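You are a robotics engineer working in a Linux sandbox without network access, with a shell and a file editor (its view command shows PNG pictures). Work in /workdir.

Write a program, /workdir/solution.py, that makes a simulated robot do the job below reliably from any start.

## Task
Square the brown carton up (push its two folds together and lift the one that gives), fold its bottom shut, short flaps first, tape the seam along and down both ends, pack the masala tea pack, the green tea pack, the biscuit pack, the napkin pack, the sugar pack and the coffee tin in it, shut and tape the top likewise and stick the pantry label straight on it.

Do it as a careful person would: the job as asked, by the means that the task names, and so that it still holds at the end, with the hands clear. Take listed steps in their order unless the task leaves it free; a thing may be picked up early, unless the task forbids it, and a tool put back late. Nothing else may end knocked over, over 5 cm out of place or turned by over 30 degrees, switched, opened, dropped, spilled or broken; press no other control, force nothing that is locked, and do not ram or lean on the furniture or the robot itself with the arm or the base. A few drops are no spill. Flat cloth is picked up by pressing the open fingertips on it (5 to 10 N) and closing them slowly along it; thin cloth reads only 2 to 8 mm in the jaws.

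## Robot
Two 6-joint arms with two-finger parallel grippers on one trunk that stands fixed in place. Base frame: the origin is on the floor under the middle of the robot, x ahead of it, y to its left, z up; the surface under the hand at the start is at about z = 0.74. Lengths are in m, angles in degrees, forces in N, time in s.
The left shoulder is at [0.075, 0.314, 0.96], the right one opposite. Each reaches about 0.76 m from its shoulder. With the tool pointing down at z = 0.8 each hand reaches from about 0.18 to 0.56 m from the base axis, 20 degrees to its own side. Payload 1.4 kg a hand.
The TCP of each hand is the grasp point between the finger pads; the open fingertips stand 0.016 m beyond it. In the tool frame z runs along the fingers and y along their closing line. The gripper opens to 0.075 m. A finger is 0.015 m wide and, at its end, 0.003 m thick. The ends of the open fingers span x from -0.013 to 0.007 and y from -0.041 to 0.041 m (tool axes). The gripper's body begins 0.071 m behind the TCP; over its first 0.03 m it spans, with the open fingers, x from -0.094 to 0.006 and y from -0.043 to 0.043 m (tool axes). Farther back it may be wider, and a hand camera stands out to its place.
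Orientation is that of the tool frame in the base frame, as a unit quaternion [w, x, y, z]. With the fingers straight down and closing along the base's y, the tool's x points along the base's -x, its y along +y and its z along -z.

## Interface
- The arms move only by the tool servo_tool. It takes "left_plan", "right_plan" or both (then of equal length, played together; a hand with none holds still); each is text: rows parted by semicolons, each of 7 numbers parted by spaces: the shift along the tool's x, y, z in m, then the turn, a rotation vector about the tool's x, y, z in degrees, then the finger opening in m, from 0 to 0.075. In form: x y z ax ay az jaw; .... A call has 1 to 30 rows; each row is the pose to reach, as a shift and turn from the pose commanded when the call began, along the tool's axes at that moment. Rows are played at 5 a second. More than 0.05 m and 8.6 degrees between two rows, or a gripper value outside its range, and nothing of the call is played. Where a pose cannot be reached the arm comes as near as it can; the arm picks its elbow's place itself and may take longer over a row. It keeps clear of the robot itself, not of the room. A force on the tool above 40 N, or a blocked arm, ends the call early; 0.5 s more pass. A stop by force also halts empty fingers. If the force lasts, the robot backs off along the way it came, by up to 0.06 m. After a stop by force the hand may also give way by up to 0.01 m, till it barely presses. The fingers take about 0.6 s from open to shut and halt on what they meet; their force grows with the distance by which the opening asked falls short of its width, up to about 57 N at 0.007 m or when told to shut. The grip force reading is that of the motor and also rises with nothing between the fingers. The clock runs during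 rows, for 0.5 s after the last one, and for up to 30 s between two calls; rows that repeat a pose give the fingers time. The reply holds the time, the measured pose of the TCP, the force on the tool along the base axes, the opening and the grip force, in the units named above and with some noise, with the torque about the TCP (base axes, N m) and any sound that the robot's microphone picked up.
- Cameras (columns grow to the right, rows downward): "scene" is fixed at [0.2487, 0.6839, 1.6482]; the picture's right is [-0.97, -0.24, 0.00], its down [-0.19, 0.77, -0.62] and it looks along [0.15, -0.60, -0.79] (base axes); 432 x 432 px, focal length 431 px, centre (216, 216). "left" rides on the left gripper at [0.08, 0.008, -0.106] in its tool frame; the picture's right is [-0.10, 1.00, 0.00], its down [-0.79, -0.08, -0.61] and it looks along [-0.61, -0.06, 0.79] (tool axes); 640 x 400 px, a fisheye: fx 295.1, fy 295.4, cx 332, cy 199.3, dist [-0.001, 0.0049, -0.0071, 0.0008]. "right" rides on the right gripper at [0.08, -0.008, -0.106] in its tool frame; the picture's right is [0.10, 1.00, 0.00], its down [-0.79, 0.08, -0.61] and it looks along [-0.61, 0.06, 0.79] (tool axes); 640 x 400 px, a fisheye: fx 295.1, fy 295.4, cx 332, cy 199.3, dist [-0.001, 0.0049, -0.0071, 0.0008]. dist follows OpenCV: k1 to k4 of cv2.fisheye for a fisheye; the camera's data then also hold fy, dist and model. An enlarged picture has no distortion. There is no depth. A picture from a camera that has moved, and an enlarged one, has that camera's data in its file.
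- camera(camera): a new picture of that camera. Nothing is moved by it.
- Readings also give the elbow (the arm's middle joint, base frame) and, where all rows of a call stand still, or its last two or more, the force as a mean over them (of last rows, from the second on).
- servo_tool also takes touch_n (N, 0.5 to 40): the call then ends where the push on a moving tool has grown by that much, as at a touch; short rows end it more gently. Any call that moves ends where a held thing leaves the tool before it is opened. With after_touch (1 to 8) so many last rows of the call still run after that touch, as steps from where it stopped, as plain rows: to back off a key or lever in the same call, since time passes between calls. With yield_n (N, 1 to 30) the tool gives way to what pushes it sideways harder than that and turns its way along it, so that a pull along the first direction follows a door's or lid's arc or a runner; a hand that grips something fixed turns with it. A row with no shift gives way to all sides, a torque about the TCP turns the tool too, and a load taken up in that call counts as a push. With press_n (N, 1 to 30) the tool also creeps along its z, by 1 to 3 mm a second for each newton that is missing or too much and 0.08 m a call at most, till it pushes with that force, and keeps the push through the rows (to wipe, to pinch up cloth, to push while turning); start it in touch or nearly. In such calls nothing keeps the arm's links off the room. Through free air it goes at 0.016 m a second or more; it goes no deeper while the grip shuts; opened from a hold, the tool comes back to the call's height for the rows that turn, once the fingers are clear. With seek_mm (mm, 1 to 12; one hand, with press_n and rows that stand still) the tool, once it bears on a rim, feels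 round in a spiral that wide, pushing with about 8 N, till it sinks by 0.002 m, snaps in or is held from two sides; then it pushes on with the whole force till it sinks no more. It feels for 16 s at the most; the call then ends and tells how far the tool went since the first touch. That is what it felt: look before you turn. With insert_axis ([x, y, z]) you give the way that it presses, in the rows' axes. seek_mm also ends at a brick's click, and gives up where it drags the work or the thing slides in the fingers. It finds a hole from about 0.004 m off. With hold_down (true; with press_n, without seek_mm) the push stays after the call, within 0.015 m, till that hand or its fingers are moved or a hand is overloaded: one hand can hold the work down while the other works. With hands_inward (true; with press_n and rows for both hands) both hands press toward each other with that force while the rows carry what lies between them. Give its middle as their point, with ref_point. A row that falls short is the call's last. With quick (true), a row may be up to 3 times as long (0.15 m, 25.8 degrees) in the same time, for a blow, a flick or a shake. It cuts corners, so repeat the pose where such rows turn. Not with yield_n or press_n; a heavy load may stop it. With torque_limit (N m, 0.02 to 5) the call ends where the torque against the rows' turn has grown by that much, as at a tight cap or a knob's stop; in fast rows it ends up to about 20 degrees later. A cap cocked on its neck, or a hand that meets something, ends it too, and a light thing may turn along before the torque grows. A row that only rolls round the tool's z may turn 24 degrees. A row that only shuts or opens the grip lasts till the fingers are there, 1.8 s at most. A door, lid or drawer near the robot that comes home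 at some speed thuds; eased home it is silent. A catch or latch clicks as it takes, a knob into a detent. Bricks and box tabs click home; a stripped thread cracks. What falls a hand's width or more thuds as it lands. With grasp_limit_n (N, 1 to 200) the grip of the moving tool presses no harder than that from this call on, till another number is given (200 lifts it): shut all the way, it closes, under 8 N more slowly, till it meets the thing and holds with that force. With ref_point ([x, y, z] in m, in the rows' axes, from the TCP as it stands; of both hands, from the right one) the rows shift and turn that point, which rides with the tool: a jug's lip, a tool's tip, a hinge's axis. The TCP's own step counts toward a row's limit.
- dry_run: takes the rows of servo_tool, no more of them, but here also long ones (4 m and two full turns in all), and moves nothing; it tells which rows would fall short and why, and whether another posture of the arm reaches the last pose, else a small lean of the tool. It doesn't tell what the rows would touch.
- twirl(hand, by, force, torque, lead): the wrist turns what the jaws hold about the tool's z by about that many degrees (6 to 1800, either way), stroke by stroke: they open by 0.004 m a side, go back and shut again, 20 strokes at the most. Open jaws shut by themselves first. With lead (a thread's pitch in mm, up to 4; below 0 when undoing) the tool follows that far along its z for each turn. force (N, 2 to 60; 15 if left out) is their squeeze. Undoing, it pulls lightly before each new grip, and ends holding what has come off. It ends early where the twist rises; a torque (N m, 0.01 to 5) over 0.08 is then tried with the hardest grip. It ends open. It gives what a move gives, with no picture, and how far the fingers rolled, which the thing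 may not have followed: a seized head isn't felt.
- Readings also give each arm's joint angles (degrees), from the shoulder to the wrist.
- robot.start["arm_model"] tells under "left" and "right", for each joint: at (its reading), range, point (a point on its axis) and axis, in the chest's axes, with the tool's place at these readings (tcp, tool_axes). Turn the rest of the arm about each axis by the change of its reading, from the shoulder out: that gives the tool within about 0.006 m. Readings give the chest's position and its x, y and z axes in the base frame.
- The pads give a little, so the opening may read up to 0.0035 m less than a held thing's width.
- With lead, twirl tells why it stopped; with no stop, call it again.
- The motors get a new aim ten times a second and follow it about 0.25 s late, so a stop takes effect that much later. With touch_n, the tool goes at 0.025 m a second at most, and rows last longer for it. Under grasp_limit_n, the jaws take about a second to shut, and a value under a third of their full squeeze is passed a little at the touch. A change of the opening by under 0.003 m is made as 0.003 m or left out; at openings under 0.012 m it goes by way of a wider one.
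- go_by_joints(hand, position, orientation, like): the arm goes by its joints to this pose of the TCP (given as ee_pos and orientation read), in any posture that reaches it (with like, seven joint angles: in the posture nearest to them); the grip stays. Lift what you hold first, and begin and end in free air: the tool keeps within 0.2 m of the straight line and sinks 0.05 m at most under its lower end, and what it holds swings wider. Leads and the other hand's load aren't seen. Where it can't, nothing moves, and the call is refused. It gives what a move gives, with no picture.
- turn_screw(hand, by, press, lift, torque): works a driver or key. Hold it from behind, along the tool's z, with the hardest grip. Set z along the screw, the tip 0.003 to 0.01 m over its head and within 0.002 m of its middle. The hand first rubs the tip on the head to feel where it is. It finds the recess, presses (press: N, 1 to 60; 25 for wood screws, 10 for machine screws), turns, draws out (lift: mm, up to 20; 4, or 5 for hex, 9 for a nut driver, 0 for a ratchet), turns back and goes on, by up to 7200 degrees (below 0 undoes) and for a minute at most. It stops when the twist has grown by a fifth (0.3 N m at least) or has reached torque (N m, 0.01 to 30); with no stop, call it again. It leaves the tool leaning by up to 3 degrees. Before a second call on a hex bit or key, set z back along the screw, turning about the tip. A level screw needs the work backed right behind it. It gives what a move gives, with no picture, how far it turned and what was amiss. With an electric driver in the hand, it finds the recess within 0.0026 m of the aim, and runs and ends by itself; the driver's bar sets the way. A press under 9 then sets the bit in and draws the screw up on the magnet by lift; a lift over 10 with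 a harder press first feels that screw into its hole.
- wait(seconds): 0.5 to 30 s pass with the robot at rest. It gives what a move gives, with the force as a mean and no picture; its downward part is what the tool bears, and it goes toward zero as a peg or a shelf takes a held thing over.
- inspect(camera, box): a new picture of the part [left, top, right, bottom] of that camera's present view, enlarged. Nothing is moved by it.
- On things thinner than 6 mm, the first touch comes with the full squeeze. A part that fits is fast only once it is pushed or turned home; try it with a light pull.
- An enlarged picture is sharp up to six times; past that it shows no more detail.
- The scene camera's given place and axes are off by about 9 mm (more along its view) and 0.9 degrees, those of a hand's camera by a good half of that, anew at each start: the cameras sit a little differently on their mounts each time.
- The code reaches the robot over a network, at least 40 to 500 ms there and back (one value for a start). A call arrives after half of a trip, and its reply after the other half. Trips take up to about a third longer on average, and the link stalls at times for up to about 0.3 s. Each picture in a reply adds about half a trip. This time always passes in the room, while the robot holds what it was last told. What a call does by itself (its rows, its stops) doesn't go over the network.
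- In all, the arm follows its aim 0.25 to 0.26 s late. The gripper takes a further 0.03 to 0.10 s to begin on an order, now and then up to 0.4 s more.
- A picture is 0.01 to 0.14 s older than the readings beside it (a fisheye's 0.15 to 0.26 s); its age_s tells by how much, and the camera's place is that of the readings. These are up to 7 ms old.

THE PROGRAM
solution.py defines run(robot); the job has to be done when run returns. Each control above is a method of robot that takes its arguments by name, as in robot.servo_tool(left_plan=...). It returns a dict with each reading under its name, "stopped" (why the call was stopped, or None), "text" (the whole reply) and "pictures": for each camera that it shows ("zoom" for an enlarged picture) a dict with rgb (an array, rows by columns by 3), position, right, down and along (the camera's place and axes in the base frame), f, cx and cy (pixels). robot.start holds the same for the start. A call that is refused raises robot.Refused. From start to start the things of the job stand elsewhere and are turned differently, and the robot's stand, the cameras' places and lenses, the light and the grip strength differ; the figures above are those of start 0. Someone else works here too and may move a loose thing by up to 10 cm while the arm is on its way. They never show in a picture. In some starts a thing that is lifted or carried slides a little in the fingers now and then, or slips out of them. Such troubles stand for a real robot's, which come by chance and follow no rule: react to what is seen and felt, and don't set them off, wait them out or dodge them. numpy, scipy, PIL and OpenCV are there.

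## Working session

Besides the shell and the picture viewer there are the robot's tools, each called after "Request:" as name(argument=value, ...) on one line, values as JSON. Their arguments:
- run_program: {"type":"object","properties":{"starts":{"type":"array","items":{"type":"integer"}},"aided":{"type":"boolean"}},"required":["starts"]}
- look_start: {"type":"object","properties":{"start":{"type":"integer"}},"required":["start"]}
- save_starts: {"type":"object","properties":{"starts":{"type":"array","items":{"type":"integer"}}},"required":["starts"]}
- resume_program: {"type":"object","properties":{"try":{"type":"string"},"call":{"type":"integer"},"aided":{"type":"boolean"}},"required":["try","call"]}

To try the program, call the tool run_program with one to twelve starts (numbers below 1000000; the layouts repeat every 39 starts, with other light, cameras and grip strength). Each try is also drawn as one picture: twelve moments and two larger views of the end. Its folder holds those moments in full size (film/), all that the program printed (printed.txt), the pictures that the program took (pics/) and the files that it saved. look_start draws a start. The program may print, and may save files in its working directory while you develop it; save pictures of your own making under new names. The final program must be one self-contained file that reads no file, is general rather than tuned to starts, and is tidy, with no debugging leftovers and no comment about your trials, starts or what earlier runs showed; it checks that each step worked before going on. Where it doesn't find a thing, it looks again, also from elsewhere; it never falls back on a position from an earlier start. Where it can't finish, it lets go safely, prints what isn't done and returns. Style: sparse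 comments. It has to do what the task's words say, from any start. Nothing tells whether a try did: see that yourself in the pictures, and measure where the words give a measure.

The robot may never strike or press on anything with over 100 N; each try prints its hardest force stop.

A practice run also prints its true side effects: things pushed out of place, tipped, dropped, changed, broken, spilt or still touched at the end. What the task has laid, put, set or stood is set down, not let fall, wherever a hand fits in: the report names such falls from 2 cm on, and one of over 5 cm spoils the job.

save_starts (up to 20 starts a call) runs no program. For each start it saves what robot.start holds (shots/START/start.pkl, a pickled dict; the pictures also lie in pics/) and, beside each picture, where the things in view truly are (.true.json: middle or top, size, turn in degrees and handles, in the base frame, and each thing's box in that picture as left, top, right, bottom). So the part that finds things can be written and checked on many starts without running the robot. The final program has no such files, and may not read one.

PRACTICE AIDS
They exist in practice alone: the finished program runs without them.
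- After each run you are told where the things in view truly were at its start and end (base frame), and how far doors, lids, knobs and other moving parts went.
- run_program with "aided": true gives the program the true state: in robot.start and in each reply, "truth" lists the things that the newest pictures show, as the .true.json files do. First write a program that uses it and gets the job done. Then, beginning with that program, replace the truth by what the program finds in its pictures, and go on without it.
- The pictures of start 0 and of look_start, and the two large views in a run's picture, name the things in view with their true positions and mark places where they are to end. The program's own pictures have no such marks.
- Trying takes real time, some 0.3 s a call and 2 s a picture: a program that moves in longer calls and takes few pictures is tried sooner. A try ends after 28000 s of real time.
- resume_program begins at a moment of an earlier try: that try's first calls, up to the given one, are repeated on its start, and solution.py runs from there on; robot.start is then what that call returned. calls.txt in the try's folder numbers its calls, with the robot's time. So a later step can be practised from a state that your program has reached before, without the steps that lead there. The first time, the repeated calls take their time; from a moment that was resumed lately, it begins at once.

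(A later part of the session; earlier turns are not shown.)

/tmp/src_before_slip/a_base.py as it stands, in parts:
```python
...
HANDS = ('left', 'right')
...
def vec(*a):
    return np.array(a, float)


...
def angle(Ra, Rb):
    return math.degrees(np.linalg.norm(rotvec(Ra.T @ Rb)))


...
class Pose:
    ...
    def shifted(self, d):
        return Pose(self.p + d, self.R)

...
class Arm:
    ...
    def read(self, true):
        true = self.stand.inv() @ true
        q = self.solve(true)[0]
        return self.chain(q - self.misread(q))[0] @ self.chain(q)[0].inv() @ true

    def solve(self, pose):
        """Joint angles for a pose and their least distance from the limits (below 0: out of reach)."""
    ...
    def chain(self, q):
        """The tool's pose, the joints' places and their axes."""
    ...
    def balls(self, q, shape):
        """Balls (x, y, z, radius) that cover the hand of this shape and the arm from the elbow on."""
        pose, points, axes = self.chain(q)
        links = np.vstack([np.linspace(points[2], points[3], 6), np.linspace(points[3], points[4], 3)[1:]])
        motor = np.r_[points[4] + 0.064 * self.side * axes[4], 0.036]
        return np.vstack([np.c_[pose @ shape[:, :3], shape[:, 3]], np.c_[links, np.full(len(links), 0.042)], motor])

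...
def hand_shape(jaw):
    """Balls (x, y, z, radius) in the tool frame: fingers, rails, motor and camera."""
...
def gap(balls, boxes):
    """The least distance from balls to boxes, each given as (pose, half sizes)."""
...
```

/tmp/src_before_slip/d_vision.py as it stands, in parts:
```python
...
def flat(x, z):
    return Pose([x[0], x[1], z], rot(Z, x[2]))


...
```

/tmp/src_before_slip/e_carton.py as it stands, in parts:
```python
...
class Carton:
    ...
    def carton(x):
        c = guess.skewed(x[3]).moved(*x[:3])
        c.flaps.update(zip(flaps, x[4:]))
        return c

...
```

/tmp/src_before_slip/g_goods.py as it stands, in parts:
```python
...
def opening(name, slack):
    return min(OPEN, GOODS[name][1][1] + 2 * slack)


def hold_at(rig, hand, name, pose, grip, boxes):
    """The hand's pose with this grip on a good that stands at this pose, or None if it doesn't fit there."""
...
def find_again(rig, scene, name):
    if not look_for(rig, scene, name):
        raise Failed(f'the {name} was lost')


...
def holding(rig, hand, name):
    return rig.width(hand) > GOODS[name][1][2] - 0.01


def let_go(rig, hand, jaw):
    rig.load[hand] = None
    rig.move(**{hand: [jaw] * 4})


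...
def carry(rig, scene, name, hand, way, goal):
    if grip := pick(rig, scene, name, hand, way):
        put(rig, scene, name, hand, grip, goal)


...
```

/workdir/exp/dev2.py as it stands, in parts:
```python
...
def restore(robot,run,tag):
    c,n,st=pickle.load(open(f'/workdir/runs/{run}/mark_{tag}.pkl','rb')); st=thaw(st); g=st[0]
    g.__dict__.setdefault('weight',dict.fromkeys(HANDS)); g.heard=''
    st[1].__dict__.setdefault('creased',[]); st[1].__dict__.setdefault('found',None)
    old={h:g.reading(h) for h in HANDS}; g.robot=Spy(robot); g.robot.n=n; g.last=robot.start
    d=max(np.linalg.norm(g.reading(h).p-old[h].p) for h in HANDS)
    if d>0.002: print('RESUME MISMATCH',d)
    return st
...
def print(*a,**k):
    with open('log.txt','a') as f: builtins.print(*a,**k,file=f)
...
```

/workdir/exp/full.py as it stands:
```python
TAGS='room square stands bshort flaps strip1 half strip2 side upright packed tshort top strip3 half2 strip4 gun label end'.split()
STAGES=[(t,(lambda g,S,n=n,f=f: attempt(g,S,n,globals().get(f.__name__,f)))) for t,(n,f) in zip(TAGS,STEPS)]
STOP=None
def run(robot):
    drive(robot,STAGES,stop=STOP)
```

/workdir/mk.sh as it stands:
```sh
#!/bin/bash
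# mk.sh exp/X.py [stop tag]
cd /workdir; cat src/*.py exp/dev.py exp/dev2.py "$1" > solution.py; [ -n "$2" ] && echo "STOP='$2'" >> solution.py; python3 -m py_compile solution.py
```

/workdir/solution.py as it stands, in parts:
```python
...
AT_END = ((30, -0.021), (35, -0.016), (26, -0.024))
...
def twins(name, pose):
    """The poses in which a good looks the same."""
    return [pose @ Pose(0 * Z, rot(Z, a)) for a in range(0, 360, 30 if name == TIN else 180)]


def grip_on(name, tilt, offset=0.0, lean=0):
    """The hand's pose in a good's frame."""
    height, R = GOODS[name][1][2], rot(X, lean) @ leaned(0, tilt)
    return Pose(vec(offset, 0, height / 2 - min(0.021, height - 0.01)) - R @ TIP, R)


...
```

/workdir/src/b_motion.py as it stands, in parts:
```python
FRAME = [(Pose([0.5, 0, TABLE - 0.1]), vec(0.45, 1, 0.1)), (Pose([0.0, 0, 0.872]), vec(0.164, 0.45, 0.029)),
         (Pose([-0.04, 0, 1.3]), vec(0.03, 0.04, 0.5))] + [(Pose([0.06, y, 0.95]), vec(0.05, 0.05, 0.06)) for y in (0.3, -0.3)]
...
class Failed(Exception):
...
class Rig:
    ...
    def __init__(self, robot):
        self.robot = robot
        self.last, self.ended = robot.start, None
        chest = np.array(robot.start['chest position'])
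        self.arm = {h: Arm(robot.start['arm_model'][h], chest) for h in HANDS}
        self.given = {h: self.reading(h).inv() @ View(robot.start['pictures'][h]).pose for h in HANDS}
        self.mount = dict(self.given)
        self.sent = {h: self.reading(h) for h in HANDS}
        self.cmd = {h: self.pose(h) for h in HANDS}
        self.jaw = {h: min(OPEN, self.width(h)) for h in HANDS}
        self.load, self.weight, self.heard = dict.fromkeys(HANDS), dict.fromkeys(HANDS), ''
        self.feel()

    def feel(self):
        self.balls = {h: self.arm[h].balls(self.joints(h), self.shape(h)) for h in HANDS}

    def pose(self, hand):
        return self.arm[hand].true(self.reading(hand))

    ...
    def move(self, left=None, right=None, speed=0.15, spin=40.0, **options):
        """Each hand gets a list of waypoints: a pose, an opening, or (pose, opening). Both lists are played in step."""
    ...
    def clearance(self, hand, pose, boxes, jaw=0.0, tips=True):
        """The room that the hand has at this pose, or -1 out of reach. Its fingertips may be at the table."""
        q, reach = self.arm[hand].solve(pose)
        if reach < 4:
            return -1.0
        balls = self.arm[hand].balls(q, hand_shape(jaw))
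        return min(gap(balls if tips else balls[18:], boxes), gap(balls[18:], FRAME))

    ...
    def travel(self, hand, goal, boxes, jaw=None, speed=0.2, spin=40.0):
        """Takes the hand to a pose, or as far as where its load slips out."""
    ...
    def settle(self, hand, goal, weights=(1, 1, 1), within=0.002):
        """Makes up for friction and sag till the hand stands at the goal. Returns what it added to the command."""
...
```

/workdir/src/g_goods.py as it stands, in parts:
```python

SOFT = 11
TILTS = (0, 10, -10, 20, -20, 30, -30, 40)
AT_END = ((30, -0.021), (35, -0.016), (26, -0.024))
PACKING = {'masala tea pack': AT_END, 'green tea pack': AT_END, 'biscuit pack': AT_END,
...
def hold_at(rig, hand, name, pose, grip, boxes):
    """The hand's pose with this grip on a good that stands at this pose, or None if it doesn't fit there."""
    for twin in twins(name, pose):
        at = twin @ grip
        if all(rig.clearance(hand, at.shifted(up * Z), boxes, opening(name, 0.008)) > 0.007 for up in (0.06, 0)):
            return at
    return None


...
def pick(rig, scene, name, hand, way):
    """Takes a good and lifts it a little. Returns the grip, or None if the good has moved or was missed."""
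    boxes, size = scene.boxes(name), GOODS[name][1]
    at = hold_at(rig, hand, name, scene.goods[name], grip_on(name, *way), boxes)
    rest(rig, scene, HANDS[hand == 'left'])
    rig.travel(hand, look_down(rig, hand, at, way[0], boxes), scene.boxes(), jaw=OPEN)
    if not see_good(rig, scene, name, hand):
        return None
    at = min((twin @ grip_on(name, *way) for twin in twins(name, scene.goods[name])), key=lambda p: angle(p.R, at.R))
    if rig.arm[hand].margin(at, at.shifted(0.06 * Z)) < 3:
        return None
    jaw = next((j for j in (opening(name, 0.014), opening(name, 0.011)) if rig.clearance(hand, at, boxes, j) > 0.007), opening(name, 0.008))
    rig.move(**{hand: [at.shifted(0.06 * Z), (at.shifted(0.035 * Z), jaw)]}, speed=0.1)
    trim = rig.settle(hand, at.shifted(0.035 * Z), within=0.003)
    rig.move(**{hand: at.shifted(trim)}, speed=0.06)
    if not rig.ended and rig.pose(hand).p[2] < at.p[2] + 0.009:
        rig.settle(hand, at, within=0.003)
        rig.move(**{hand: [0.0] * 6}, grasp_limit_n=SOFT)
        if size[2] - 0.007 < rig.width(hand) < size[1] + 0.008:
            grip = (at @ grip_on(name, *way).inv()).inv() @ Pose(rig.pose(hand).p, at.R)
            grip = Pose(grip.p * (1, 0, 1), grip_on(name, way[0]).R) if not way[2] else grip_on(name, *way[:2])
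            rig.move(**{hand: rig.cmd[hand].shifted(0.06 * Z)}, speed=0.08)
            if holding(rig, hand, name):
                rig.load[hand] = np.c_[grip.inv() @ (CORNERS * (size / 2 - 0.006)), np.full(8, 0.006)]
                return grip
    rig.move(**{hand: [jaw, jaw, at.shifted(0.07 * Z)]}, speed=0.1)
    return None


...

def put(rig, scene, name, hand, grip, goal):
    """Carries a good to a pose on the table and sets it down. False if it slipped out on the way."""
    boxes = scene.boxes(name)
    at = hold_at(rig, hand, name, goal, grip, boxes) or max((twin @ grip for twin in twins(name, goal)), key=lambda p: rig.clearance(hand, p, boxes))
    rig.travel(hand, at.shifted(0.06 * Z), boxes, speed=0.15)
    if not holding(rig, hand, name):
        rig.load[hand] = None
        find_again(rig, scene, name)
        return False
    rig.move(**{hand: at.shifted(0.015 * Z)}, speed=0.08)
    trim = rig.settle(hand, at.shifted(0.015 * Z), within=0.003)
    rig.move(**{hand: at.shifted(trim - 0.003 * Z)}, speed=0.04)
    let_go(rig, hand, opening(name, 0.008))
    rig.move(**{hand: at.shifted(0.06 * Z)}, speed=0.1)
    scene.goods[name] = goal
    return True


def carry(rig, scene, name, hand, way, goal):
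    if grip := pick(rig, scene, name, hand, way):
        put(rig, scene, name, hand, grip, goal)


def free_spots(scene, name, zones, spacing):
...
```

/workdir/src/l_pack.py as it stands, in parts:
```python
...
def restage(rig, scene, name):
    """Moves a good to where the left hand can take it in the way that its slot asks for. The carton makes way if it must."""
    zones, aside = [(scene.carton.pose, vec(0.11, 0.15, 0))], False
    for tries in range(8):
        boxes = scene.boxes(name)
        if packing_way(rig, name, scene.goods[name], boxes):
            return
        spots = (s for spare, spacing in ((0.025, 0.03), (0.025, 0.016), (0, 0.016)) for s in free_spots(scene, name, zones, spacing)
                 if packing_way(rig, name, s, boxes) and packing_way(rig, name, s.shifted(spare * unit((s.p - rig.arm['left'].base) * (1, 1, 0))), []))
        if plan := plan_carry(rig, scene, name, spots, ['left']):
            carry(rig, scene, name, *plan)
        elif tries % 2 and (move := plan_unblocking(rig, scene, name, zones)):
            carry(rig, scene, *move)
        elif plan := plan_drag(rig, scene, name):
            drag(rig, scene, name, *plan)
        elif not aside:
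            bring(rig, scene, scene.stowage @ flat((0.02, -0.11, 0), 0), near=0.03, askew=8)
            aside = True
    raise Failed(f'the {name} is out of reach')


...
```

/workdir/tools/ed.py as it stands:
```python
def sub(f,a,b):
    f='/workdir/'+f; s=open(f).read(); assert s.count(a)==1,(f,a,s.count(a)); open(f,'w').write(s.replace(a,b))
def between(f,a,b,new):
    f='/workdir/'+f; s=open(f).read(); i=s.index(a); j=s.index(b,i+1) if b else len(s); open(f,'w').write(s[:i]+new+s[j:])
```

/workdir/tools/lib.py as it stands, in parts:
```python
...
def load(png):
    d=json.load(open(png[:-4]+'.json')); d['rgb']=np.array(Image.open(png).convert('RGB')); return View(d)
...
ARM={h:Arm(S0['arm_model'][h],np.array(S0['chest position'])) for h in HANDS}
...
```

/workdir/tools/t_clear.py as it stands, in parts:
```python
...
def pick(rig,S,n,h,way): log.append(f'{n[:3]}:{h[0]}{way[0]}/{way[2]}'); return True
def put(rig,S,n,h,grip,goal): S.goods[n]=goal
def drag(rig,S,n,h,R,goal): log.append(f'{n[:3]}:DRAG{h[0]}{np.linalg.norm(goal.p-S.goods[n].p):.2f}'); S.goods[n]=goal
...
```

View /workdir/runs/122_start427/film.png

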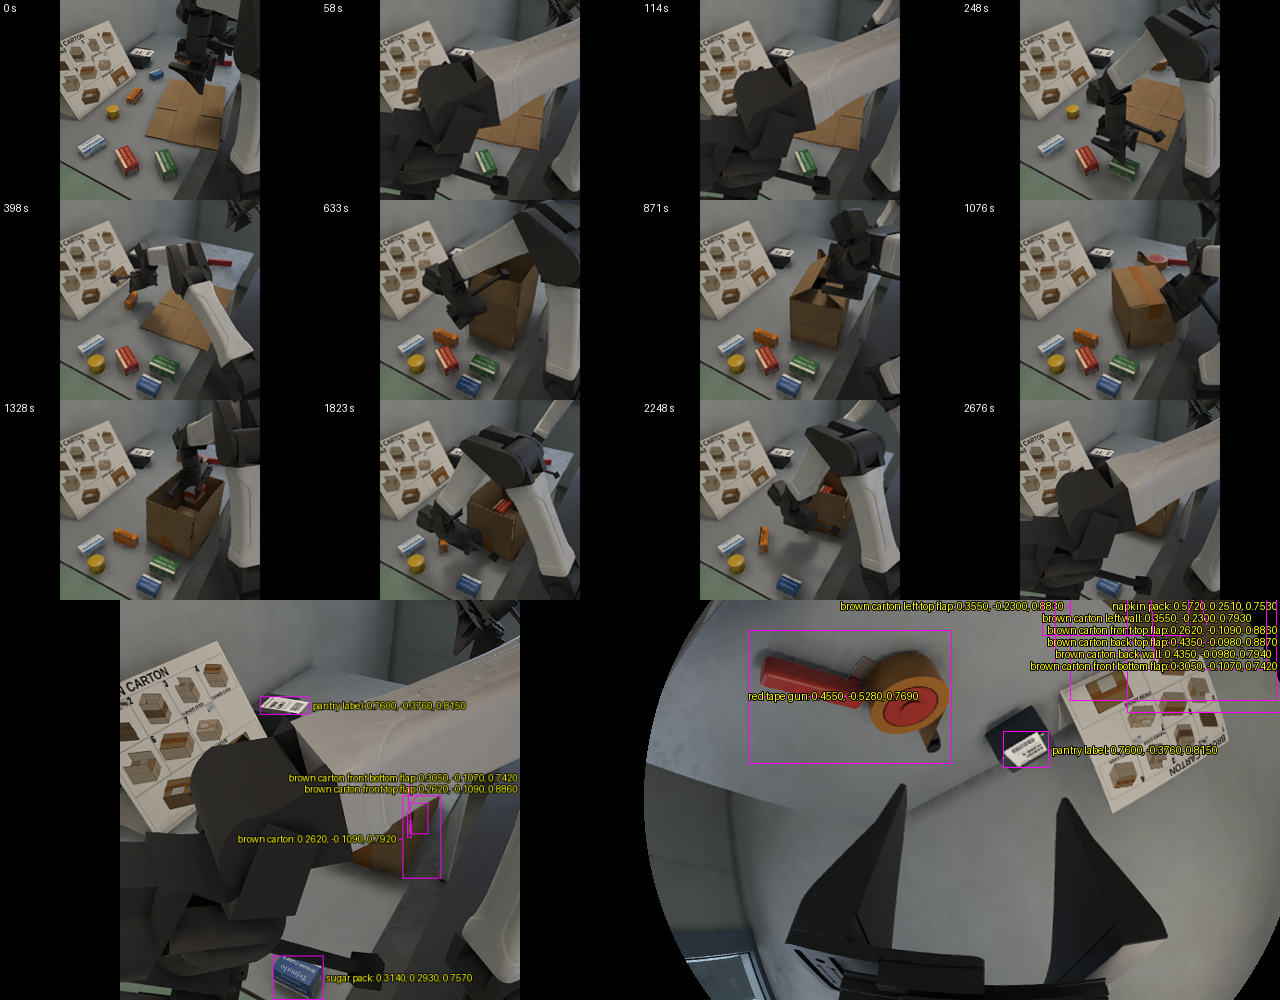

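```bash
cd /workdir && cat tools/lib.py | cut -c1-200; sed -n '/^class Arm/,$p' src/a_base.py
```

```text
import glob,json,sys,pickle,os
from PIL import Image
src=''.join(open(f).read() for f in sorted(glob.glob('/workdir/src/*.py')))+open('/workdir/exp/dev.py').read()+open('/workdir/exp/dev2.py').read()
exec(compile(src,'lib','exec'))
def load(png):
    d=json.load(open(png[:-4]+'.json')); d['rgb']=np.array(Image.open(png).convert('RGB')); return View(d)
def save(a,f='/tmp/m.png'): Image.fromarray(np.asarray(a,np.uint8)).save(f)
def lastrun(): return sorted(glob.glob('/workdir/runs/*'))[-1]
def truths(s):
    T={}
    for c in ['scene','right','left']:
        for t in json.load(open(f'/workdir/shots/{s}/pics/000_{c}.true.json'))['things']: T[t['name']]=t
    return T
def start(s): return pickle.load(open(f'/workdir/shots/{s}/start.pkl','rb'))
S0=start(0)
ARM={h:Arm(S0['arm_model'][h],np.array(S0['chest position'])) for h in HANDS}
ITEMS=['masala tea pack','green tea pack','biscuit pack','napkin pack','sugar pack','coffee tin']
def carton0(s):
    T=truths(s)
    if 'brown carton' in T: c=T['brown carton']; return Pose([*c['centre'][:2],TABLE],rot(Z,c['yaw']+90))
    for n,off in (('left wall',(0,.04)),('back wall',(0,-.17))):
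        t=T.get('brown carton '+n)
        if t:
            R=rot(Z,math.degrees(math.atan2(-t['axis'][1],-t['axis'][0]))); return Pose(vec(*t['centre'][:2],TABLE)-R@vec(*off,0),R)
def surveyed(run):
    """offline rig, calibrated views, seen points, truth"""
    S,pics,T=pickle.load(open(f'/workdir/runs/{run}/survey.pkl','rb'))
    class Rb: start=S
    g=_Rig(Rb); views=[]
    for h,p,jaw in pics[:14]:
        v=View(p); v.hand,v.jaw,v.read=h,jaw,v.pose@g.given[h].inv(); views.append(g.place(v))
    f=f'/workdir/runs/{run}/calib.pkl'
    if os.path.exists(f):
        z,m,pts=pickle.load(open(f,'rb'))
        for h in HANDS: g.arm[h].zero=z[h]; g.mount[h]=Pose(*m[h])
        for v in views: g.place(v)
    else:
        pts=calibrate(g,views); pickle.dump(({h:g.arm[h].zero for h in HANDS},{h:(g.mount[h].p,g.mount[h].R) for h in HANDS},pts),open(f,'wb'))
    return g,views,pts,T
def boxlines(im,v,P,half,col=(255,0,255),k=1):
    c=np.array(list(itertools.product((-1,1),repeat=3)))*half
    for i,j in itertools.combinations(range(8),2):
        if (c[i]!=c[j]).sum()==1: cv2.polylines(im,[np.round((v.project(P@np.linspace(c[i],c[j],8))+.5)*k*8-4).astype(np.int32)],False,col,1,cv2.LINE_AA,3)
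def grid(ims,cols):
    ims=list(ims)+[0*ims[0]]*(-len(ims)%cols); return np.vstack([np.hstack(ims[k:k+cols]) for k in range(0,len(ims),cols)])
import builtins; print=builtins.print
np.set_printoptions(suppress=True,linewidth=200,precision=3)
BaseRig=_Rig
def stocked(run):
    """offline rig, calibrated views, points, truth from either kind of survey"""
    f=f'/workdir/runs/{run}/stocked.pkl'
    if os.path.exists(f): return thaw(pickle.load(open(f,'rb')))
    if os.path.exists(f'/workdir/runs/{run}/stock.pkl'):
        g,views,touches,T=thaw(pickle.load(open(f'/workdir/runs/{run}/stock.pkl','rb'))); pts=calibrate(g,views,touches)
    else:
        g,views,pts,T=surveyed(run); g.grey={h:table_colour([v for v in views if v.hand==h]) for h in HANDS}
    pickle.dump(freeze((g,views,pts,T)),open(f,'wb')); return g,views,pts,T
def hand_view(g,png,hand='left',jaw=OPEN):
    v=load(png); v.hand,v.jaw,v.read=hand,jaw,v.pose@g.given[hand].inv(); return g.place(v)
def rig_at(run,tag):
    c,n,(g,S)=thaw(pickle.load(open(f'/workdir/runs/{run}/mark_{tag}.pkl','rb'))); return g,S
class Arm:
    """Closed-form inverse kinematics, with the lengths taken from the robot's own arm model."""
    USED = [0, 1, 3, 4, 5, 6]
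    STIFFNESS = vec(80, 80, 80, 10, 10, 10)

    def __init__(self, model, chest):
        q = np.array(model['at'], float)[self.USED]
        self.lo, self.hi = np.array(model['range'], float)[self.USED].T
        p = np.array(model['point'], float)[self.USED] + chest
        a = np.array([unit(model['axis'][i]) for i in self.USED])
        tool = Pose(np.array(model['tcp']) + chest, frame(model['tool_axes'][2], x=model['tool_axes'][0]))
        wrist = p[4] + a[4] * ((p[5] - p[4]) @ a[4])
        self.side = -np.sign(a[0][2])
        self.base = vec(p[0][0], p[0][1], p[1][2])
        self.offset = np.linalg.norm(p[1] - self.base)
        self.upper, self.fore, self.link = (np.linalg.norm(d) for d in (p[2] - p[1], p[3] - p[2], wrist - p[3]))
        self.wrist = tool.inv() @ wrist
        self.crook = q[1] + q[2] - math.degrees(math.acos((p[3] - p[2])[2] / self.fore))
        self.zero, self.stand = np.zeros(6), Pose(0 * Z)

    def misread(self, q):
        """By how much the joints truly stand beyond their readings: zero errors, sag and play."""
        pose, points, axes = self.chain(q)
        torque = (axes * np.cross(pose @ vec(-0.035, 0, -0.11) - points, -6.9 * Z)).sum(1)
        torque[1] += axes[1] @ cross(points[2] + points[3] - 2 * points[1], -14 * Z)
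        return self.zero + vec(0, 0.05, 0.08, 0.27, 0.65, 0.5) * torque + vec(0, 0, 0, 0.04, 0.08, 0.1) * np.tanh(torque / 0.05)

    def true(self, read):
        q = self.solve(read)[0]
        return self.stand @ self.chain(q + self.misread(q))[0] @ self.chain(q)[0].inv() @ read

    def read(self, true):
        true = self.stand.inv() @ true
        q = self.solve(true)[0]
        return self.chain(q - self.misread(q))[0] @ self.chain(q)[0].inv() @ true

    def solve(self, pose):
        """Joint angles for a pose and their least distance from the limits (below 0: out of reach)."""
        w = pose @ self.wrist - self.base
        heading = math.atan2(w[1], w[0])
        c, s = math.cos(heading), math.sin(heading)
        x, _, z = (pose.R.T @ np.array([[c, -s, 0], [s, c, 0], [0, 0, 1]]))
        pitch = math.atan2(z[0], z[2]) % (2 * math.pi)
        yaw = math.asin(max(-1.0, min(1.0, z[1])))
        b = vec(-math.cos(pitch), 0, math.sin(pitch))
        roll = math.atan2(cross(x, -b) @ z, -x @ b)
        r = math.hypot(w[0], w[1]) - self.offset - self.link * math.sin(pitch)
        h = w[2] - self.link * math.cos(pitch)
        k = (r * r + h * h - self.upper ** 2 - self.fore ** 2) / (2 * self.upper * self.fore)
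        bend = math.acos(max(-1.0, min(0.975, k)))
        lift = math.atan2(r, h) - math.atan2(self.fore * math.sin(bend), self.upper + self.fore * math.cos(bend))
        q = np.degrees([-self.side * heading, lift, bend, pitch - lift - bend, self.side * yaw, self.side * roll])
        q += (0, 0, self.crook, -self.crook, 90, 0)
        return q, min((q - self.zero - self.lo).min(), (self.hi - q + self.zero).min(), 150 * (0.985 - k))

    def within(self, q, margin):
        return np.clip(q, self.lo + self.zero + margin, self.hi + self.zero - margin)

    def margin(self, *poses):
        return min(self.solve(p)[1] for p in poses)

    def nearest(self, pose):
        q, margin = self.solve(pose)
        return pose if margin > 2.5 else self.chain(self.within(q, 2.5))[0]

    def chain(self, q):
        """The tool's pose, the joints' places and their axes."""
        heading, lift, bend, wrist, yaw, roll = np.radians(q - (0, 0, self.crook, -self.crook, 90, 0))
        heading, yaw, roll = -self.side * heading, self.side * yaw, self.side * roll
        r, n = vec(math.cos(heading), math.sin(heading), 0), vec(-math.sin(heading), math.cos(heading), 0)
        points = [self.base, self.base + self.offset * r]
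        for pitch, length in ((lift, self.upper), (lift + bend, self.fore), (lift + bend + wrist, self.link)):
            a = math.sin(pitch) * r + math.cos(pitch) * Z
            points.append(points[-1] + length * a)
        b = cross(a, n)
        z = math.cos(yaw) * a + math.sin(yaw) * n
        R = frame(z, x=math.sin(roll) * cross(z, b) - math.cos(roll) * b)
        axes = [-self.side * Z, n, n, n, self.side * b, -self.side * z]
        return Pose(points[-1] - R @ self.wrist, R), np.array(points + points[-1:]), np.array(axes)

    def forward(self, q):
        """The tool's pose and the Jacobian (6 x 6, per radian, about the TCP)."""
        pose, points, axes = self.chain(q)
        return pose, np.vstack([np.cross(axes, pose.p - points).T, axes.T])

    def give(self, pose, direction):
        """How far the TCP yields for each newton in this direction."""
        J = self.forward(self.solve(pose)[0])[1][:3]
        return np.linalg.norm(J @ (direction @ J / self.STIFFNESS))

    def balls(self, q, shape):
        """Balls (x, y, z, radius) that cover the hand of this shape and the arm from the elbow on."""
        pose, points, axes = self.chain(q)
        links = np.vstack([np.linspace(points[2], points[3], 6), np.linspace(points[3], points[4], 3)[1:]])
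        motor = np.r_[points[4] + 0.064 * self.side * axes[4], 0.036]
        return np.vstack([np.c_[pose @ shape[:, :3], shape[:, 3]], np.c_[links, np.full(len(links), 0.042)], motor])

    def braced(self, pose, loads):
        """The command under which the soft joints rest at this pose with these (point, force) loads on the hand."""
        q = self.solve(pose)[0]
        reached, J = self.forward(q)
        torque = sum(J.T @ np.r_[f, cross(p - pose.p, f)] for p, f in loads)
        bend = torque / self.STIFFNESS
        bend *= min(1.0, 0.08 / (np.linalg.norm(J[:3] @ bend) + 1e-9))
        return self.chain(q - np.degrees(bend))[0] @ reached.inv() @ pose


def finger_points(jaw):
    rows = [(0.016, -0.013, 0.003), (0.004, -0.022, 0.004), (-0.008, -0.033, 0.006), (-0.021, -0.045, 0.009),
            (-0.035, -0.060, 0.014), (-0.053, -0.100, 0.024)]
    return np.array([(x, s * (jaw / 2 + t * w), z) for z, back, t in rows for s in (1, -1)
                     for x, w in ((0.007, 1), ((0.007 + back) / 2, 1), (back, 0.4 if z < 0.01 else 1))])


FINGERS = finger_points(0.0)


def against(point, normal, R):
    """The pose in which the shut fingertips touch a face at this point."""
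    return Pose(point - R @ TIP - normal * ((FINGERS[:6] - TIP) @ R.T @ normal).min(), R)


@functools.lru_cache
def hand_shape(jaw):
    """Balls (x, y, z, radius) in the tool frame: fingers, rails, motor and camera."""
    fingers = finger_points(jaw)
    rails = [(x, y, -0.075, 0.016) for x in (-0.085, -0.06, -0.035, -0.009) for y in (-0.034, 0, 0.034)]
    motor = [(-0.044, 0, z, 0.032) for z in (-0.11, -0.14, -0.17, -0.195)]
    camera = [(0.02, 0, -0.115, 0.012), (0.05, 0, -0.125, 0.012), (0.085, 0, -0.12, 0.022)]
    return np.vstack([np.c_[fingers, np.zeros(len(fingers))], rails, motor, camera])


def gap(balls, boxes):
    """The least distance from balls to boxes, each given as (pose, half sizes)."""
    if not boxes:
        return 1.0
    p, R, half = (np.array(a) for a in zip(*[(pose.p, pose.R, size) for pose, size in boxes]))
    d = np.abs((balls[None, :, :3] - p[:, None]) @ R) - half[:, None]
    return (np.linalg.norm(np.maximum(d, 0), axis=2) + np.minimum(d.max(2), 0) - balls[:, 3]).min()


def gap_between(a, b):
    """The distance between the balls of two arms, less the berth that the robot keeps."""
    ra, rb = (c[:, 3] + np.minimum(1.3 * c[:, 3], 0.028) for c in (a, b))
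    return (np.linalg.norm(a[:, None, :3] - b[None, :, :3], axis=2) - ra[:, None] - rb).min() - 0.005
```

View /workdir/runs/122_start405/pics/743_left.png

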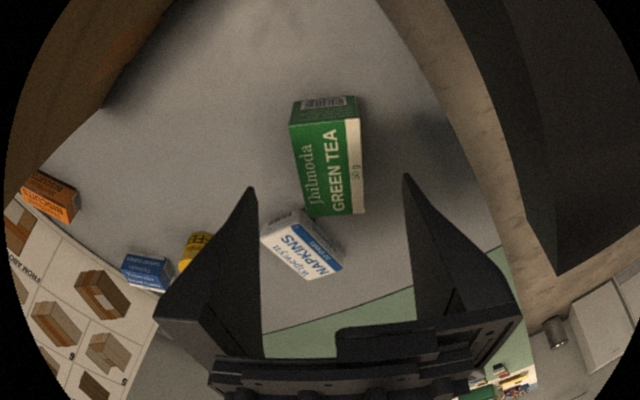

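```bash
cd /workdir && sed -n '/^def bring/,$p' src/i_turn.py; grep -n "^GOODS" -A8 src/d_vision.py | cut -c1-200; grep -n "clearance(" src/*.py | wc -l; cat tools/t_pack.py | cut -c1-220; grep -h "meet the robot's body" runs/*/log.txt | cut -c1-260 | tail -20
```

```text
def bring(rig, scene, goal, near=0.015, askew=5, **free):
    """Slides the carton till its middle and its yaw are those of the goal; half turns go clockwise."""
    for _ in range(9):
        yaw = scene.carton.yaw()
        miss, turn = (goal.p - scene.carton.middle())[:2], wrap(yaw_of(goal) - yaw + 60) - 60
        if np.linalg.norm(miss) < near and abs(turn) < askew:
            return
        way = math.copysign(1, turn)
        lag = 3 * (abs(turn) > 3)
        shove(rig, scene, *miss, way * (lag + min(abs(turn), 57 - (way * yaw + 12) % 45)))
        see_carton(rig, scene, **free)
    raise Failed('the carton could not be brought into place')


def stand_up(rig, scene, goal):
    """Pinches the upper flap of the lying carton, swings that end up and sets the carton down. True if the flap was held to the end."""
    carton = scene.carton
    crease = Pose(carton.hinge('far')[0], rot(Z, carton.yaw()))
    foot = crease @ vec(carton.depth, 0, -WIDE)

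    def raised(a, lift=0.0):
        R = crease.R @ rot(Y, a)
        return Pose(foot - R @ vec(carton.depth, 0, -WIDE) + lift * Z, R)

    def carried(a, end, lift):
        p = raised(a, lift).p
        p[:2] = raised(15).p[:2] + (end - raised(15).p[:2]) * max((a - 15) / 75, 0) ** 1.5
        return Pose(p, raised(a).R)

    def pinch(K, pitch, way, jaw=0.0, back=0.0):
        R = K.R @ rot(Y, pitch)
        grip = K @ (-FLAP * X) + (0.03 - back) * R[:, 0] + max(jaw / 2 - 0.008, 0) * R[:, 2]
        return Pose(grip, frame(R @ rot(Z, way[0]) @ X, y=way[1] * R[:, 2]))

    def path(way, end):
        swing = [pinch(carried(a, end, 0.012), max(30 - a, 0) / 2, way) for a in (25, 40, 55, 70, 82, 90)]
        return [pinch(crease, 30, way, 0.06, 0.05), pinch(crease, 30, way, 0.06), pinch(raised(15), 15, way)] + swing + [pinch(carried(90, end, -0.004), 0, way)]

    options = []
    for hand, swerve, flip, short in itertools.product(HANDS, (-40, -30, -20, 20, 30, 40), (1, -1), (0, 0.02, 0.04)):
        end = goal.p[:2] + (WIDE / 2 - short) * crease.R[:2, 0]
        poses = path((swerve, flip), end)
        reach = rig.arm[hand].margin(*poses)
        if reach > 4:
            room = min(rig.clearance(hand, p, scene.boxes('carton'), 0.06) for p in poses[:3])
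            options.append((min(reach, 12) + 1000 * min(room, 0.018) - 200 * short - abs(swerve) / 10, hand, poses, end))
    if not options:
        raise Failed('the flap to lift the carton by is out of reach')
    _, hand, poses, end = max(options, key=lambda o: o[0])
    rest(rig, scene, HANDS[hand == 'left'])
    rig.travel(hand, poses[0], scene.boxes(), jaw=0.06)
    rig.move(**{hand: poses[1]}, speed=0.06)
    rig.move(**{hand: [(poses[2], 0.012), 0.0, 0.0, 0.0, 0.0]}, speed=0.06, grasp_limit_n=25); rp(rig,'pinched')
    if 0.0015 < rig.width(hand) < 0.007:
        rig.move(**{hand: poses[3:-1]}, speed=0.08, spin=25) or rig.move(**{hand: poses[-1]}, speed=0.04); rp(rig,'down')
        scene.carton = carton.at(Pose([*goal.p[:2], TABLE + carton.depth], crease.R)).moved(*end - WIDE / 2 * crease.R[:2, 0] - goal.p[:2], 0)
    else:
        rig.move(**{hand: (poses[1], 0.06)}, speed=0.06)
    held = 0.0015 < rig.width(hand) < 0.007 and not rig.ended
    rig.move(**{hand: [0.035, 0.035, 0.035, rig.cmd[hand] @ Pose(-0.055 * Z)]}, speed=0.08)
    return held


def open_on_top(rig, scene):
    """Feels for a wall over the carton's middle; with one end shut it has the same outline standing as lying."""
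    above = reaching(rig, 'left', vec(*scene.carton.middle()[:2], TABLE + WIDE + 0.06))
    if above is None:
        raise Failed('the carton is out of reach')
    rest(rig, scene, 'right')
    rig.travel('left', above, scene.boxes(), jaw=0.0)
    met = rig.touch('left', -Z, 0.07)
    rig.move(left=above)
    return not met


def set_on_end(rig, scene, goal):
    scene.creased = []
    for _ in range(5):
        lying = scene.carton
        if not lying.lying():
            return
        held = stand_up(rig, scene, goal)
        standing = scene.carton
        see_carton(rig, scene, *[lying] * (not held), skews=None if lying.shut else (0,))
        if lying.shut and not held and not standing.lying():
            state = standing if open_on_top(rig, scene) else lying
            scene.carton = state.moved(*(scene.carton.middle() - state.middle())[:2], 0)
            see_carton(rig, scene)
    raise Failed('the carton could not be stood up')


def lay_down(rig, scene):
    for _ in range(4):
        if scene.carton.lying():
            return
        bring(rig, scene, scene.bench, near=0.02, askew=6)
        standing = scene.carton
        tip_over(rig, scene)
        see_carton(rig, scene)
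        upright = find_carton(scene.sight, standing.moved(*(scene.carton.middle() - standing.middle())[:2], 0))[0]; print('tape on top',taped(scene.sight, upright, SEAM, Z))
        if taped(scene.sight, upright, SEAM, Z) > 0.7:
            scene.carton = upright
    raise Failed('the carton could not be turned over')
186:GOODS = {'masala tea pack': ('red', vec(0.085, 0.046, 0.040)), 'green tea pack': ('green', vec(0.085, 0.046, 0.040)),
187-         'biscuit pack': ('orange', vec(0.090, 0.040, 0.030)), TIN: ('yellow', vec(0.050, 0.050, 0.041)),
188-         'sugar pack': ('blue', vec(0.062, 0.042, 0.034)), 'napkin pack': ('blue', vec(0.088, 0.050, 0.026))}
189-LABEL_HEIGHT, ROLLER = 0.815, vec(0.1045, -0.058, 0)
190-GUN = [drum(0.053, -0.024, 0.024), block((-0.19, -0.039, -0.015), (-0.062, -0.015, 0.015))]
191-GUN_HEAD = block((0.04, -0.072, -0.029), (0.118, 0, 0.027))
192-GUN_PLATE = np.array([(*p, -0.027) for p in ((-0.076, -0.042), (-0.076, 0.017), (0.026, 0.019), (0.104, -0.047), (0.098, -0.059))])
193-GUN_TAPE = [GUN[0], drum(0.012, -0.024, 0.024, ROLLER), np.array([(*p, z) for p in ((0.047, 0.025), (0.094, -0.064)) for z in (-0.024, 0.024)])]
194-# The gun rests on its side plate, on its face, on roll and handle, or on roller and handle.
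13
import sys; sys.path.insert(0,'/workdir/tools')
from t_clear import *
import t_clear
def stow(rig,S,n,grip): log.append('>'); return True
lib.stow=stow; lib.push_aside=lambda *a:True; lib.see_carton=lambda *a,**k:None
def bring(g,S,goal,**k):
    d=(goal.p-S.carton.middle())[:2]
    if np.linalg.norm(d)>.03: log.append("BRING"); S.carton=S.carton.moved(*d,0)
lib.bring=bring
def one(s):
    S=fake(s); log.clear(); t0=time.time()
    try:
        make_room(g,S); log.append('||'); S.sheet=None; S.carton=Carton(S.stowage.shifted(.103*Z),shut=True); lib.pack(g,S)
    except Failed as e: log.append('FAIL '+str(e))
    k=log.index('||') if '||' in log else 0
    return f'{s} {time.time()-t0:.0f}s n={k} '+' '.join(log[k:k+22]).replace(' >','>')+(log[-1] if len(log)>k+22 else ''),(draw(S) if 'FAIL' in log[-1] else None)
if __name__=='__main__':
    import multiprocessing as mp
    with mp.Pool(2) as p: R=p.map(one,list(map(int,sys.argv[1:])) or range(39),1)
    for r,_ in R: print(r)
    bad=[i for _,i in R if i is not None]
    if bad: save(grid(bad,3))
STOP c940 ['crease_flap', 'meet', 'travel'] left hand out of reach, : row 26 (row 26: the arm would meet the robot's body; short by 0.028 m and 5.0 degrees) [[74, 5, 154, -59, 117, -15]]
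STOP c942 ['fold_top', 'fold_pair', 'crease_flap'] left hand out of reach, : row 1 (row 1: the arm would meet the robot's body; short by 0.012 m and 2.0 degrees) [[74, 5, 154, -60, 117, -15], [45, 37, 68, 67, 119, -61]]
STOP c943 ['fold_top', 'fold_pair', 'crease_flap'] left hand out of reach, : row 1 (row 1: the arm would meet the robot's body; short by 0.011 m and 2.0 degrees) [[74, 5, 154, -59, 117, -15], [45, 37, 69, 67, 119, -61]]
STOP c944 ['fold_top', 'fold_pair', 'crease_flap'] left hand out of reach, : row 1 (row 1: the arm would meet the robot's body; short by 0.014 m and 3.0 degrees) [[74, 5, 154, -60, 117, -15], [46, 37, 71, 65, 119, -61]]
STOP c478 ['pack', 'w', 'pick'] left hand out of reach, : row 3 (row 3: the arm would meet the robot's body; short by 0.014 m and 0.0 degrees) [[35, 8, 145, 29, 115, 95]]
STOP c483 ['pack', 'w', 'pick'] left hand out of reach, : row 2 (row 2: the arm would meet the robot's body; short by 0.006 m and 0.0 degrees) [[36, 8, 145, 30, 115, 96]]
STOP c488 ['pack', 'w', 'pick'] left hand out of reach, : row 2 (row 2: the arm would meet the robot's body; short by 0.009 m and 0.0 degrees) [[35, 6, 146, 30, 115, 93]]
STOP c796 ['tape_once', 'lay_strip', 'go'] right hand out of reach, : row 18 (row 18: the arm would meet the robot's body; short by 0.015 m and 3.0 degrees) [[7, -86, 173, 31, 93, 35]]
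STOP c800 ['tape_once', 'lay_strip', 'go'] right hand out of reach, : row 9 (row 9: the arm would meet the robot's body; short by 0.007 m and 1.0 degrees) [[57, -86, 170, 34, 138, 72]]
STOP c163 ['attempt', 'make_room', 'slide_sheet'] right hand out of reach, : row 14 (row 14: the arm would meet the robot's body; short by 0.005 m and 0.0 degrees) [[41, 26, 126, 6, 93, 6], [20, 16, 141, 3, 93, 9]]
STOP c128 ['attempt', 'make_room', 'slide_sheet'] right hand out of reach, : row 14 (row 14: the arm would meet the robot's body; short by 0.008 m and 0.0 degrees) [[42, 28, 124, 8, 92, 7], [18, 15, 142, 2, 92, 7]]
```

```bash
cd /workdir && cat > /tmp/t.py <<'EOF'
exec(open('/workdir/tools/lib.py').read())
Q=[('left',[74,5,154,-59,117,-15]),('left',[35,8,145,29,115,95]),('left',[36,8,145,30,115,96]),('left',[35,6,146,30,115,93]),('right',[20,16,141,3,93,9]),('right',[18,15,142,2,92,7]),('right',[7,-86,173,31,93,35])]
# hand pose from the 405 picture
v=load('/workdir/runs/122_start405/pics/743_left.png'); v0=load('/workdir/runs/122_start405/pics/000_left.png')
def show(h,q):
    a=ARM[h]; b=a.balls(np.array(q,float),hand_shape(0.07)); P=a.chain(np.array(q,float))[0]
    g=[[gap(b[i:i+1],[box]) for i in range(len(b))] for box in FRAME[1:]]; g=np.array(g)
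    j,i=np.unravel_index(g.argmin(),g.shape); print(h,np.round(q),'tcp',P.p,'box',j+1,'ball',i,b[i],'gap',round(g.min(),3))
for h,q in Q: show(h,q)
G=flat((0.282,0.297,-121),0.76)
for t in twins('green tea pack',G):
    for way in AT_END:
        for up in (0,0.035):
            at=(t@grip_on('green tea pack',*way)).shifted(up*Z); q,m=ARM['left'].solve(at); print(way,up,round(m),end=' '); show('left',q)
EOF
python3 /tmp/t.py
```

```text
left [ 74   5 154 -59 117 -15] tcp [ 0.251 -0.054  0.936] box 1 ball 54 [0.181 0.06  0.876 0.022] gap -0.005
left [ 35   8 145  29 115  95] tcp [0.255 0.201 0.787] box 1 ball 54 [0.19  0.091 0.86  0.022] gap 0.004
left [ 36   8 145  30 115  96] tcp [0.25  0.199 0.787] box 1 ball 54 [0.186 0.089 0.86  0.022] gap -0.0
left [ 35   6 146  30 115  93] tcp [0.249 0.205 0.791] box 1 ball 54 [0.181 0.096 0.864 0.022] gap -0.005
right [ 20  16 141   3  93   9] tcp [ 0.328 -0.204  0.771] box 1 ball 54 [ 0.209 -0.227  0.854  0.022] gap 0.023
right [ 18  15 142   2  92   7] tcp [ 0.331 -0.212  0.773] box 1 ball 54 [ 0.211 -0.236  0.854  0.022] gap 0.025
right [  7 -86 173  31  93  35] tcp [ 0.251 -0.26   0.906] box 4 ball 62 [ 0.123 -0.292  1.017  0.042] gap -0.028
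(30, -0.021) 0 -21 left [ -13.   25.  128.   49.   69. -139.] tcp [0.298 0.324 0.771] box 1 ball 35 [0.229 0.296 0.867 0.   ] gap 0.065
(30, -0.021) 0.035 -21 left [ -13.   20.  126.   57.   69. -139.] tcp [0.298 0.324 0.806] box 1 ball 35 [0.229 0.296 0.902 0.   ] gap 0.065
(35, -0.016) 0 -24 left [ -15.   29.  125.   53.   67. -142.] tcp [0.296 0.321 0.77 ] box 1 ball 35 [0.231 0.3   0.871 0.   ] gap 0.067
(35, -0.016) 0.035 -24 left [ -15.   23.  123.   61.   67. -142.] tcp [0.296 0.321 0.805] box 1 ball 35 [0.231 0.3   0.906 0.   ] gap 0.068
(26, -0.024) 0 -18 left [ -12.   23.  131.   45.   71. -136.] tcp [0.299 0.326 0.772] box 1 ball 35 [0.227 0.292 0.864 0.   ] gap 0.063
(26, -0.024) 0.035 -18 left [ -12.   17.  128.   53.   71. -136.] tcp [0.299 0.326 0.807] box 1 ball 35 [0.227 0.292 0.899 0.   ] gap 0.063
(30, -0.021) 0 21 left [ 21.   6. 154.  13. 119.  78.] tcp [0.266 0.27  0.771] box 1 ball 54 [0.197 0.155 0.833 0.022] gap 0.012
(30, -0.021) 0.035 24 left [ 21.  -2. 151.  25. 119.  78.] tcp [0.266 0.27  0.806] box 1 ball 54 [0.197 0.155 0.868 0.022] gap 0.011
(35, -0.016) 0 20 left [ 24.   8. 155.  12. 125.  81.] tcp [0.268 0.273 0.77 ] box 1 ball 54 [0.196 0.155 0.82  0.022] gap 0.018
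(35, -0.016) 0.035 23 left [ 24.  -1. 152.  24. 125.  81.] tcp [0.268 0.273 0.805] box 1 ball 54 [0.196 0.155 0.855 0.022] gap 0.01
(26, -0.024) 0 21 left [ 18.   6. 154.  14. 115.  75.] tcp [0.265 0.268 0.772] box 1 ball 54 [0.198 0.158 0.843 0.022] gap 0.012
(26, -0.024) 0.035 25 left [ 18.  -3. 150.  26. 115.  75.] tcp [0.265 0.268 0.807] box 1 ball 54 [0.198 0.158 0.878 0.022] gap 0.012
```

```bash
cd /workdir && python3 - <<'EOF'
exec(open('/workdir/tools/ed.py').read())
f='src/g_goods.py'
sub(f,"SOFT = 11\n","SOFT = 11\nBERTH = (FRAME[1][0], FRAME[1][1] + 0.02)\n")
sub(f,'''    """The hand's pose with this grip on a good that stands at this pose, or None if it doesn't fit there."""
    for twin in twins(name, pose):
        at = twin @ grip
        if all(rig.clearance(hand, at.shifted(up * Z), boxes, opening(name, 0.008)) > 0.007 for up in (0.06, 0)):
            return at
    return None
''','''    """The hand's pose with this grip on a good that stands at this pose, or None if it doesn't fit there or has missed twice."""
    for twin in twins(name, pose):
        at = twin @ grip
        if all(rig.clearance(hand, at.shifted(up * Z), boxes + [BERTH], opening(name, 0.008)) > 0.007 for up in (0.06, 0)):
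            if sum(np.linalg.norm(at.p - miss.p) < 0.025 and angle(at.R, miss.R) < 15 for miss in rig.misses[hand]) < 2:
                return at
    return None
''')
sub(f,'''    rig.move(**{hand: [jaw, jaw, at.shifted(0.07 * Z)]}, speed=0.1)
    return None
''','''    rig.misses[hand].append(at)
    rig.move(**{hand: [jaw, jaw, at.shifted(0.07 * Z)]}, speed=0.1)
    return None
''')
between(f,"def put(","def carry(",'''def put(rig, scene, name, hand, grip, goal):
    """Carries a good to a pose on the table and sets it down, or else back where it was."""
    boxes = scene.boxes(name)
    for goal in (goal, scene.goods[name]):
        at = hold_at(rig, hand, name, goal, grip, boxes) or max((twin @ grip for twin in twins(name, goal)), key=lambda p: rig.clearance(hand, p, boxes))
        rig.travel(hand, at.shifted(0.06 * Z), boxes, speed=0.15)
        if holding(rig, hand, name):
            rig.move(**{hand: at.shifted(0.015 * Z)}, speed=0.08)
            rig.move(**{hand: at.shifted(rig.settle(hand, at.shifted(0.015 * Z), within=0.003) - 0.003 * Z)}, speed=0.04)
        if not holding(rig, hand, name):
            let_go(rig, hand, opening(name, 0.008))
            return find_again(rig, scene, name)
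        if rig.pose(hand).p[2] < at.p[2] + 0.015:
            let_go(rig, hand, opening(name, 0.008))
            rig.move(**{hand: at.shifted(0.06 * Z)}, speed=0.1)
            scene.goods[name] = goal
            return
        rig.misses[hand] += [at, at]
        rig.move(**{hand: at.shifted(0.07 * Z)}, speed=0.08)
    raise Failed(f'the {name} could not be set down')


''')
sub('src/b_motion.py',"        self.feel()\n\n    def feel","        self.misses = {h: [] for h in HANDS}\n        self.feel()\n\n    def feel")
f='src/l_pack.py'
sub(f,'''    zones, aside = [(scene.carton.pose, vec(0.11, 0.15, 0))], False
    for tries in range(8):
        boxes = scene.boxes(name)
''','''    zones, walls, aside = [(scene.carton.pose, vec(0.11, 0.15, 0))], scene.carton.boxes(), False
    for tries in range(8):
        boxes = scene.boxes(name, 'carton') + walls
''')
sub('exp/dev2.py',"g.heard=''","g.heard=''; g.__dict__.setdefault('misses',{h:[] for h in HANDS})")
EOF
cat tools/t_real.py | cut -c1-240; head -40 tools/t_clear.py | cut -c1-240; nproc
```

```text
import sys; sys.path.insert(0,'/workdir/tools')
from t_rand import *
import t_clear
def real(job):
    run,seed=job; rng=np.random.default_rng(seed); log.clear(); t0=time.time()
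    try: G,S=rig_at(run,'stock')
    except Exception as e: return f'{run} unreadable',None
    S.__dict__.setdefault('found',None)
    try:
        if seed:
            for n,P in S.goods.items(): S.goods[n]=Pose(P.p+rng.normal(size=3)*(.002,.002,0),rot(Z,rng.normal()*2)@P.R)
            shift(S,rng)
        make_room(g,S); log.append('||'); S.sheet=None; S.carton=Carton(S.stowage.shifted(.103*Z),shut=True)
        lib.pack(g,S)
    except Failed as e: log.append('FAIL '+str(e))
    bad='FAIL' in log[-1]
    return f'{run} {seed} {time.time()-t0:.0f}s '+' '.join(log if len(log)<26 else log[:18]+['...']+log[-7:]).replace(' >','>'),(draw(S) if bad else None)
if __name__=='__main__':
    import multiprocessing as mp
    runs={}
    for f in sorted(glob.glob('/workdir/runs/*/mark_stock.pkl')):
        r=f.split('/')[-2]; runs[int(r.split('start')[1])%39]=r
    seeds=list(map(int,sys.argv[1].split(',')))
    jobs=[(r,s) for r in (sys.argv[2:] or runs.values()) for s in seeds]
    bad=[]
    with mp.Pool(2) as p:
        for r,i in p.imap(real,jobs):
            print(r,flush=True)
            if i is not None: bad.append(i)
    if bad: save(grid(bad,3),'/tmp/r.png')
import sys,time; sys.path.insert(0,'/workdir/tools')
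import lib
from lib import *
class Rb: start=S0
g=BaseRig(Rb)
log=[]
def pick(rig,S,n,h,way): log.append(f'{n[:3]}:{h[0]}{way[0]}/{way[2]}'); return True
def put(rig,S,n,h,grip,goal): S.goods[n]=goal
def drag(rig,S,n,h,R,goal): log.append(f'{n[:3]}:DRAG{h[0]}{np.linalg.norm(goal.p-S.goods[n].p):.2f}'); S.goods[n]=goal
def slide_sheet(rig,S,P): log.append(f'[sheet {P.p[:2].round(2)} {yaw_of(P):.0f}]'); S.sheet=P
lib.undisturbed=lambda g,S:True
lib.pick,lib.put,lib.drag,lib.slide_sheet=pick,put,drag,slide_sheet
def fake(s):
    T=truths(s); S=object.__new__(Scene); S.carton=None; S.sheet=carton0(s)
    S.goods={n:Pose(T[n]['centre'],rot(Z,T[n]['yaw'])) for n in GOODS}
    t=T['pantry label']; S.label=Pose(t['centre'],rot(Z,wrap(t['yaw']+90,180)))
    c=S.sheet@SHEET[0]; S.gun=flat((max(.39,S.sheet.p[0]+.03),c[:,1].min()-.08,10),GUN_HEIGHT)
    px=max(max(p.p[0] for p in S.goods.values())+.06,.63)
    S.fixed=[box_of(Pose([px,.09,TABLE],rot(Y,30)),block((0,-.225,0),(.1,.225,.3))),box_of(S.label,FEEDER)]
    c=np.vstack([P@(CORNERS*h) for P,h in S.boxes()[2:]]); S.low,S.high=c[:,:2].min(0),c[:,:2].max(0); S.low[0]=max(S.low[0],.19); S.high[1]=max(S.high[1]+.03,.40)
    return S
def draw(S):
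    im=np.full((300,400,3),255,np.uint8); px=lambda p:np.c_[(0.55-p[:,1])*400,(0.85-p[:,0])*400].astype(np.int32)
    for P,h in S.boxes(): cv2.polylines(im,[cv2.convexHull(px(P@(CORNERS*h)))],True,(0,0,0))
    for P,h in Zs: cv2.polylines(im,[cv2.convexHull(px(P@(CORNERS*h)))],True,(255,0,0))
    cv2.rectangle(im,*map(tuple,px(np.array([S.low,S.high])).tolist()),(0,0,255)); return im
bad=[]; Zs=[]; _c=lib.clear
def cl(g,S,z,*a,**k): Zs[:]=z; return _c(g,S,z,*a,**k)
lib.clear=cl
if __name__=='__main__':
  for s in (map(int,sys.argv[1:]) if sys.argv[1:] else range(39)):
    S=fake(s); log.clear(); t0=time.time()
    try: make_room(g,S)
    except Failed as e: log.append('FAIL '+str(e))
    if 'FAIL' in log[-1]: bad.append(draw(S))
    print(s,f'{time.time()-t0:.0f}s',' '.join(log[:14]),log[-1] if len(log)>14 else '')
  if bad: save(grid(bad,3))
2
```

```bash
cd /workdir && ./mk.sh exp/full.py packed && (timeout 1500 python3 tools/t_real.py 0,1 > /tmp/t_real.txt 2>&1 &) ; sleep 400; grep -c . /tmp/t_real.txt; grep "FAIL\|Error\|unreadable" /tmp/t_real.txt | cut -c1-300; grep -c BRING /tmp/t_real.txt
```

```text
78
2
```

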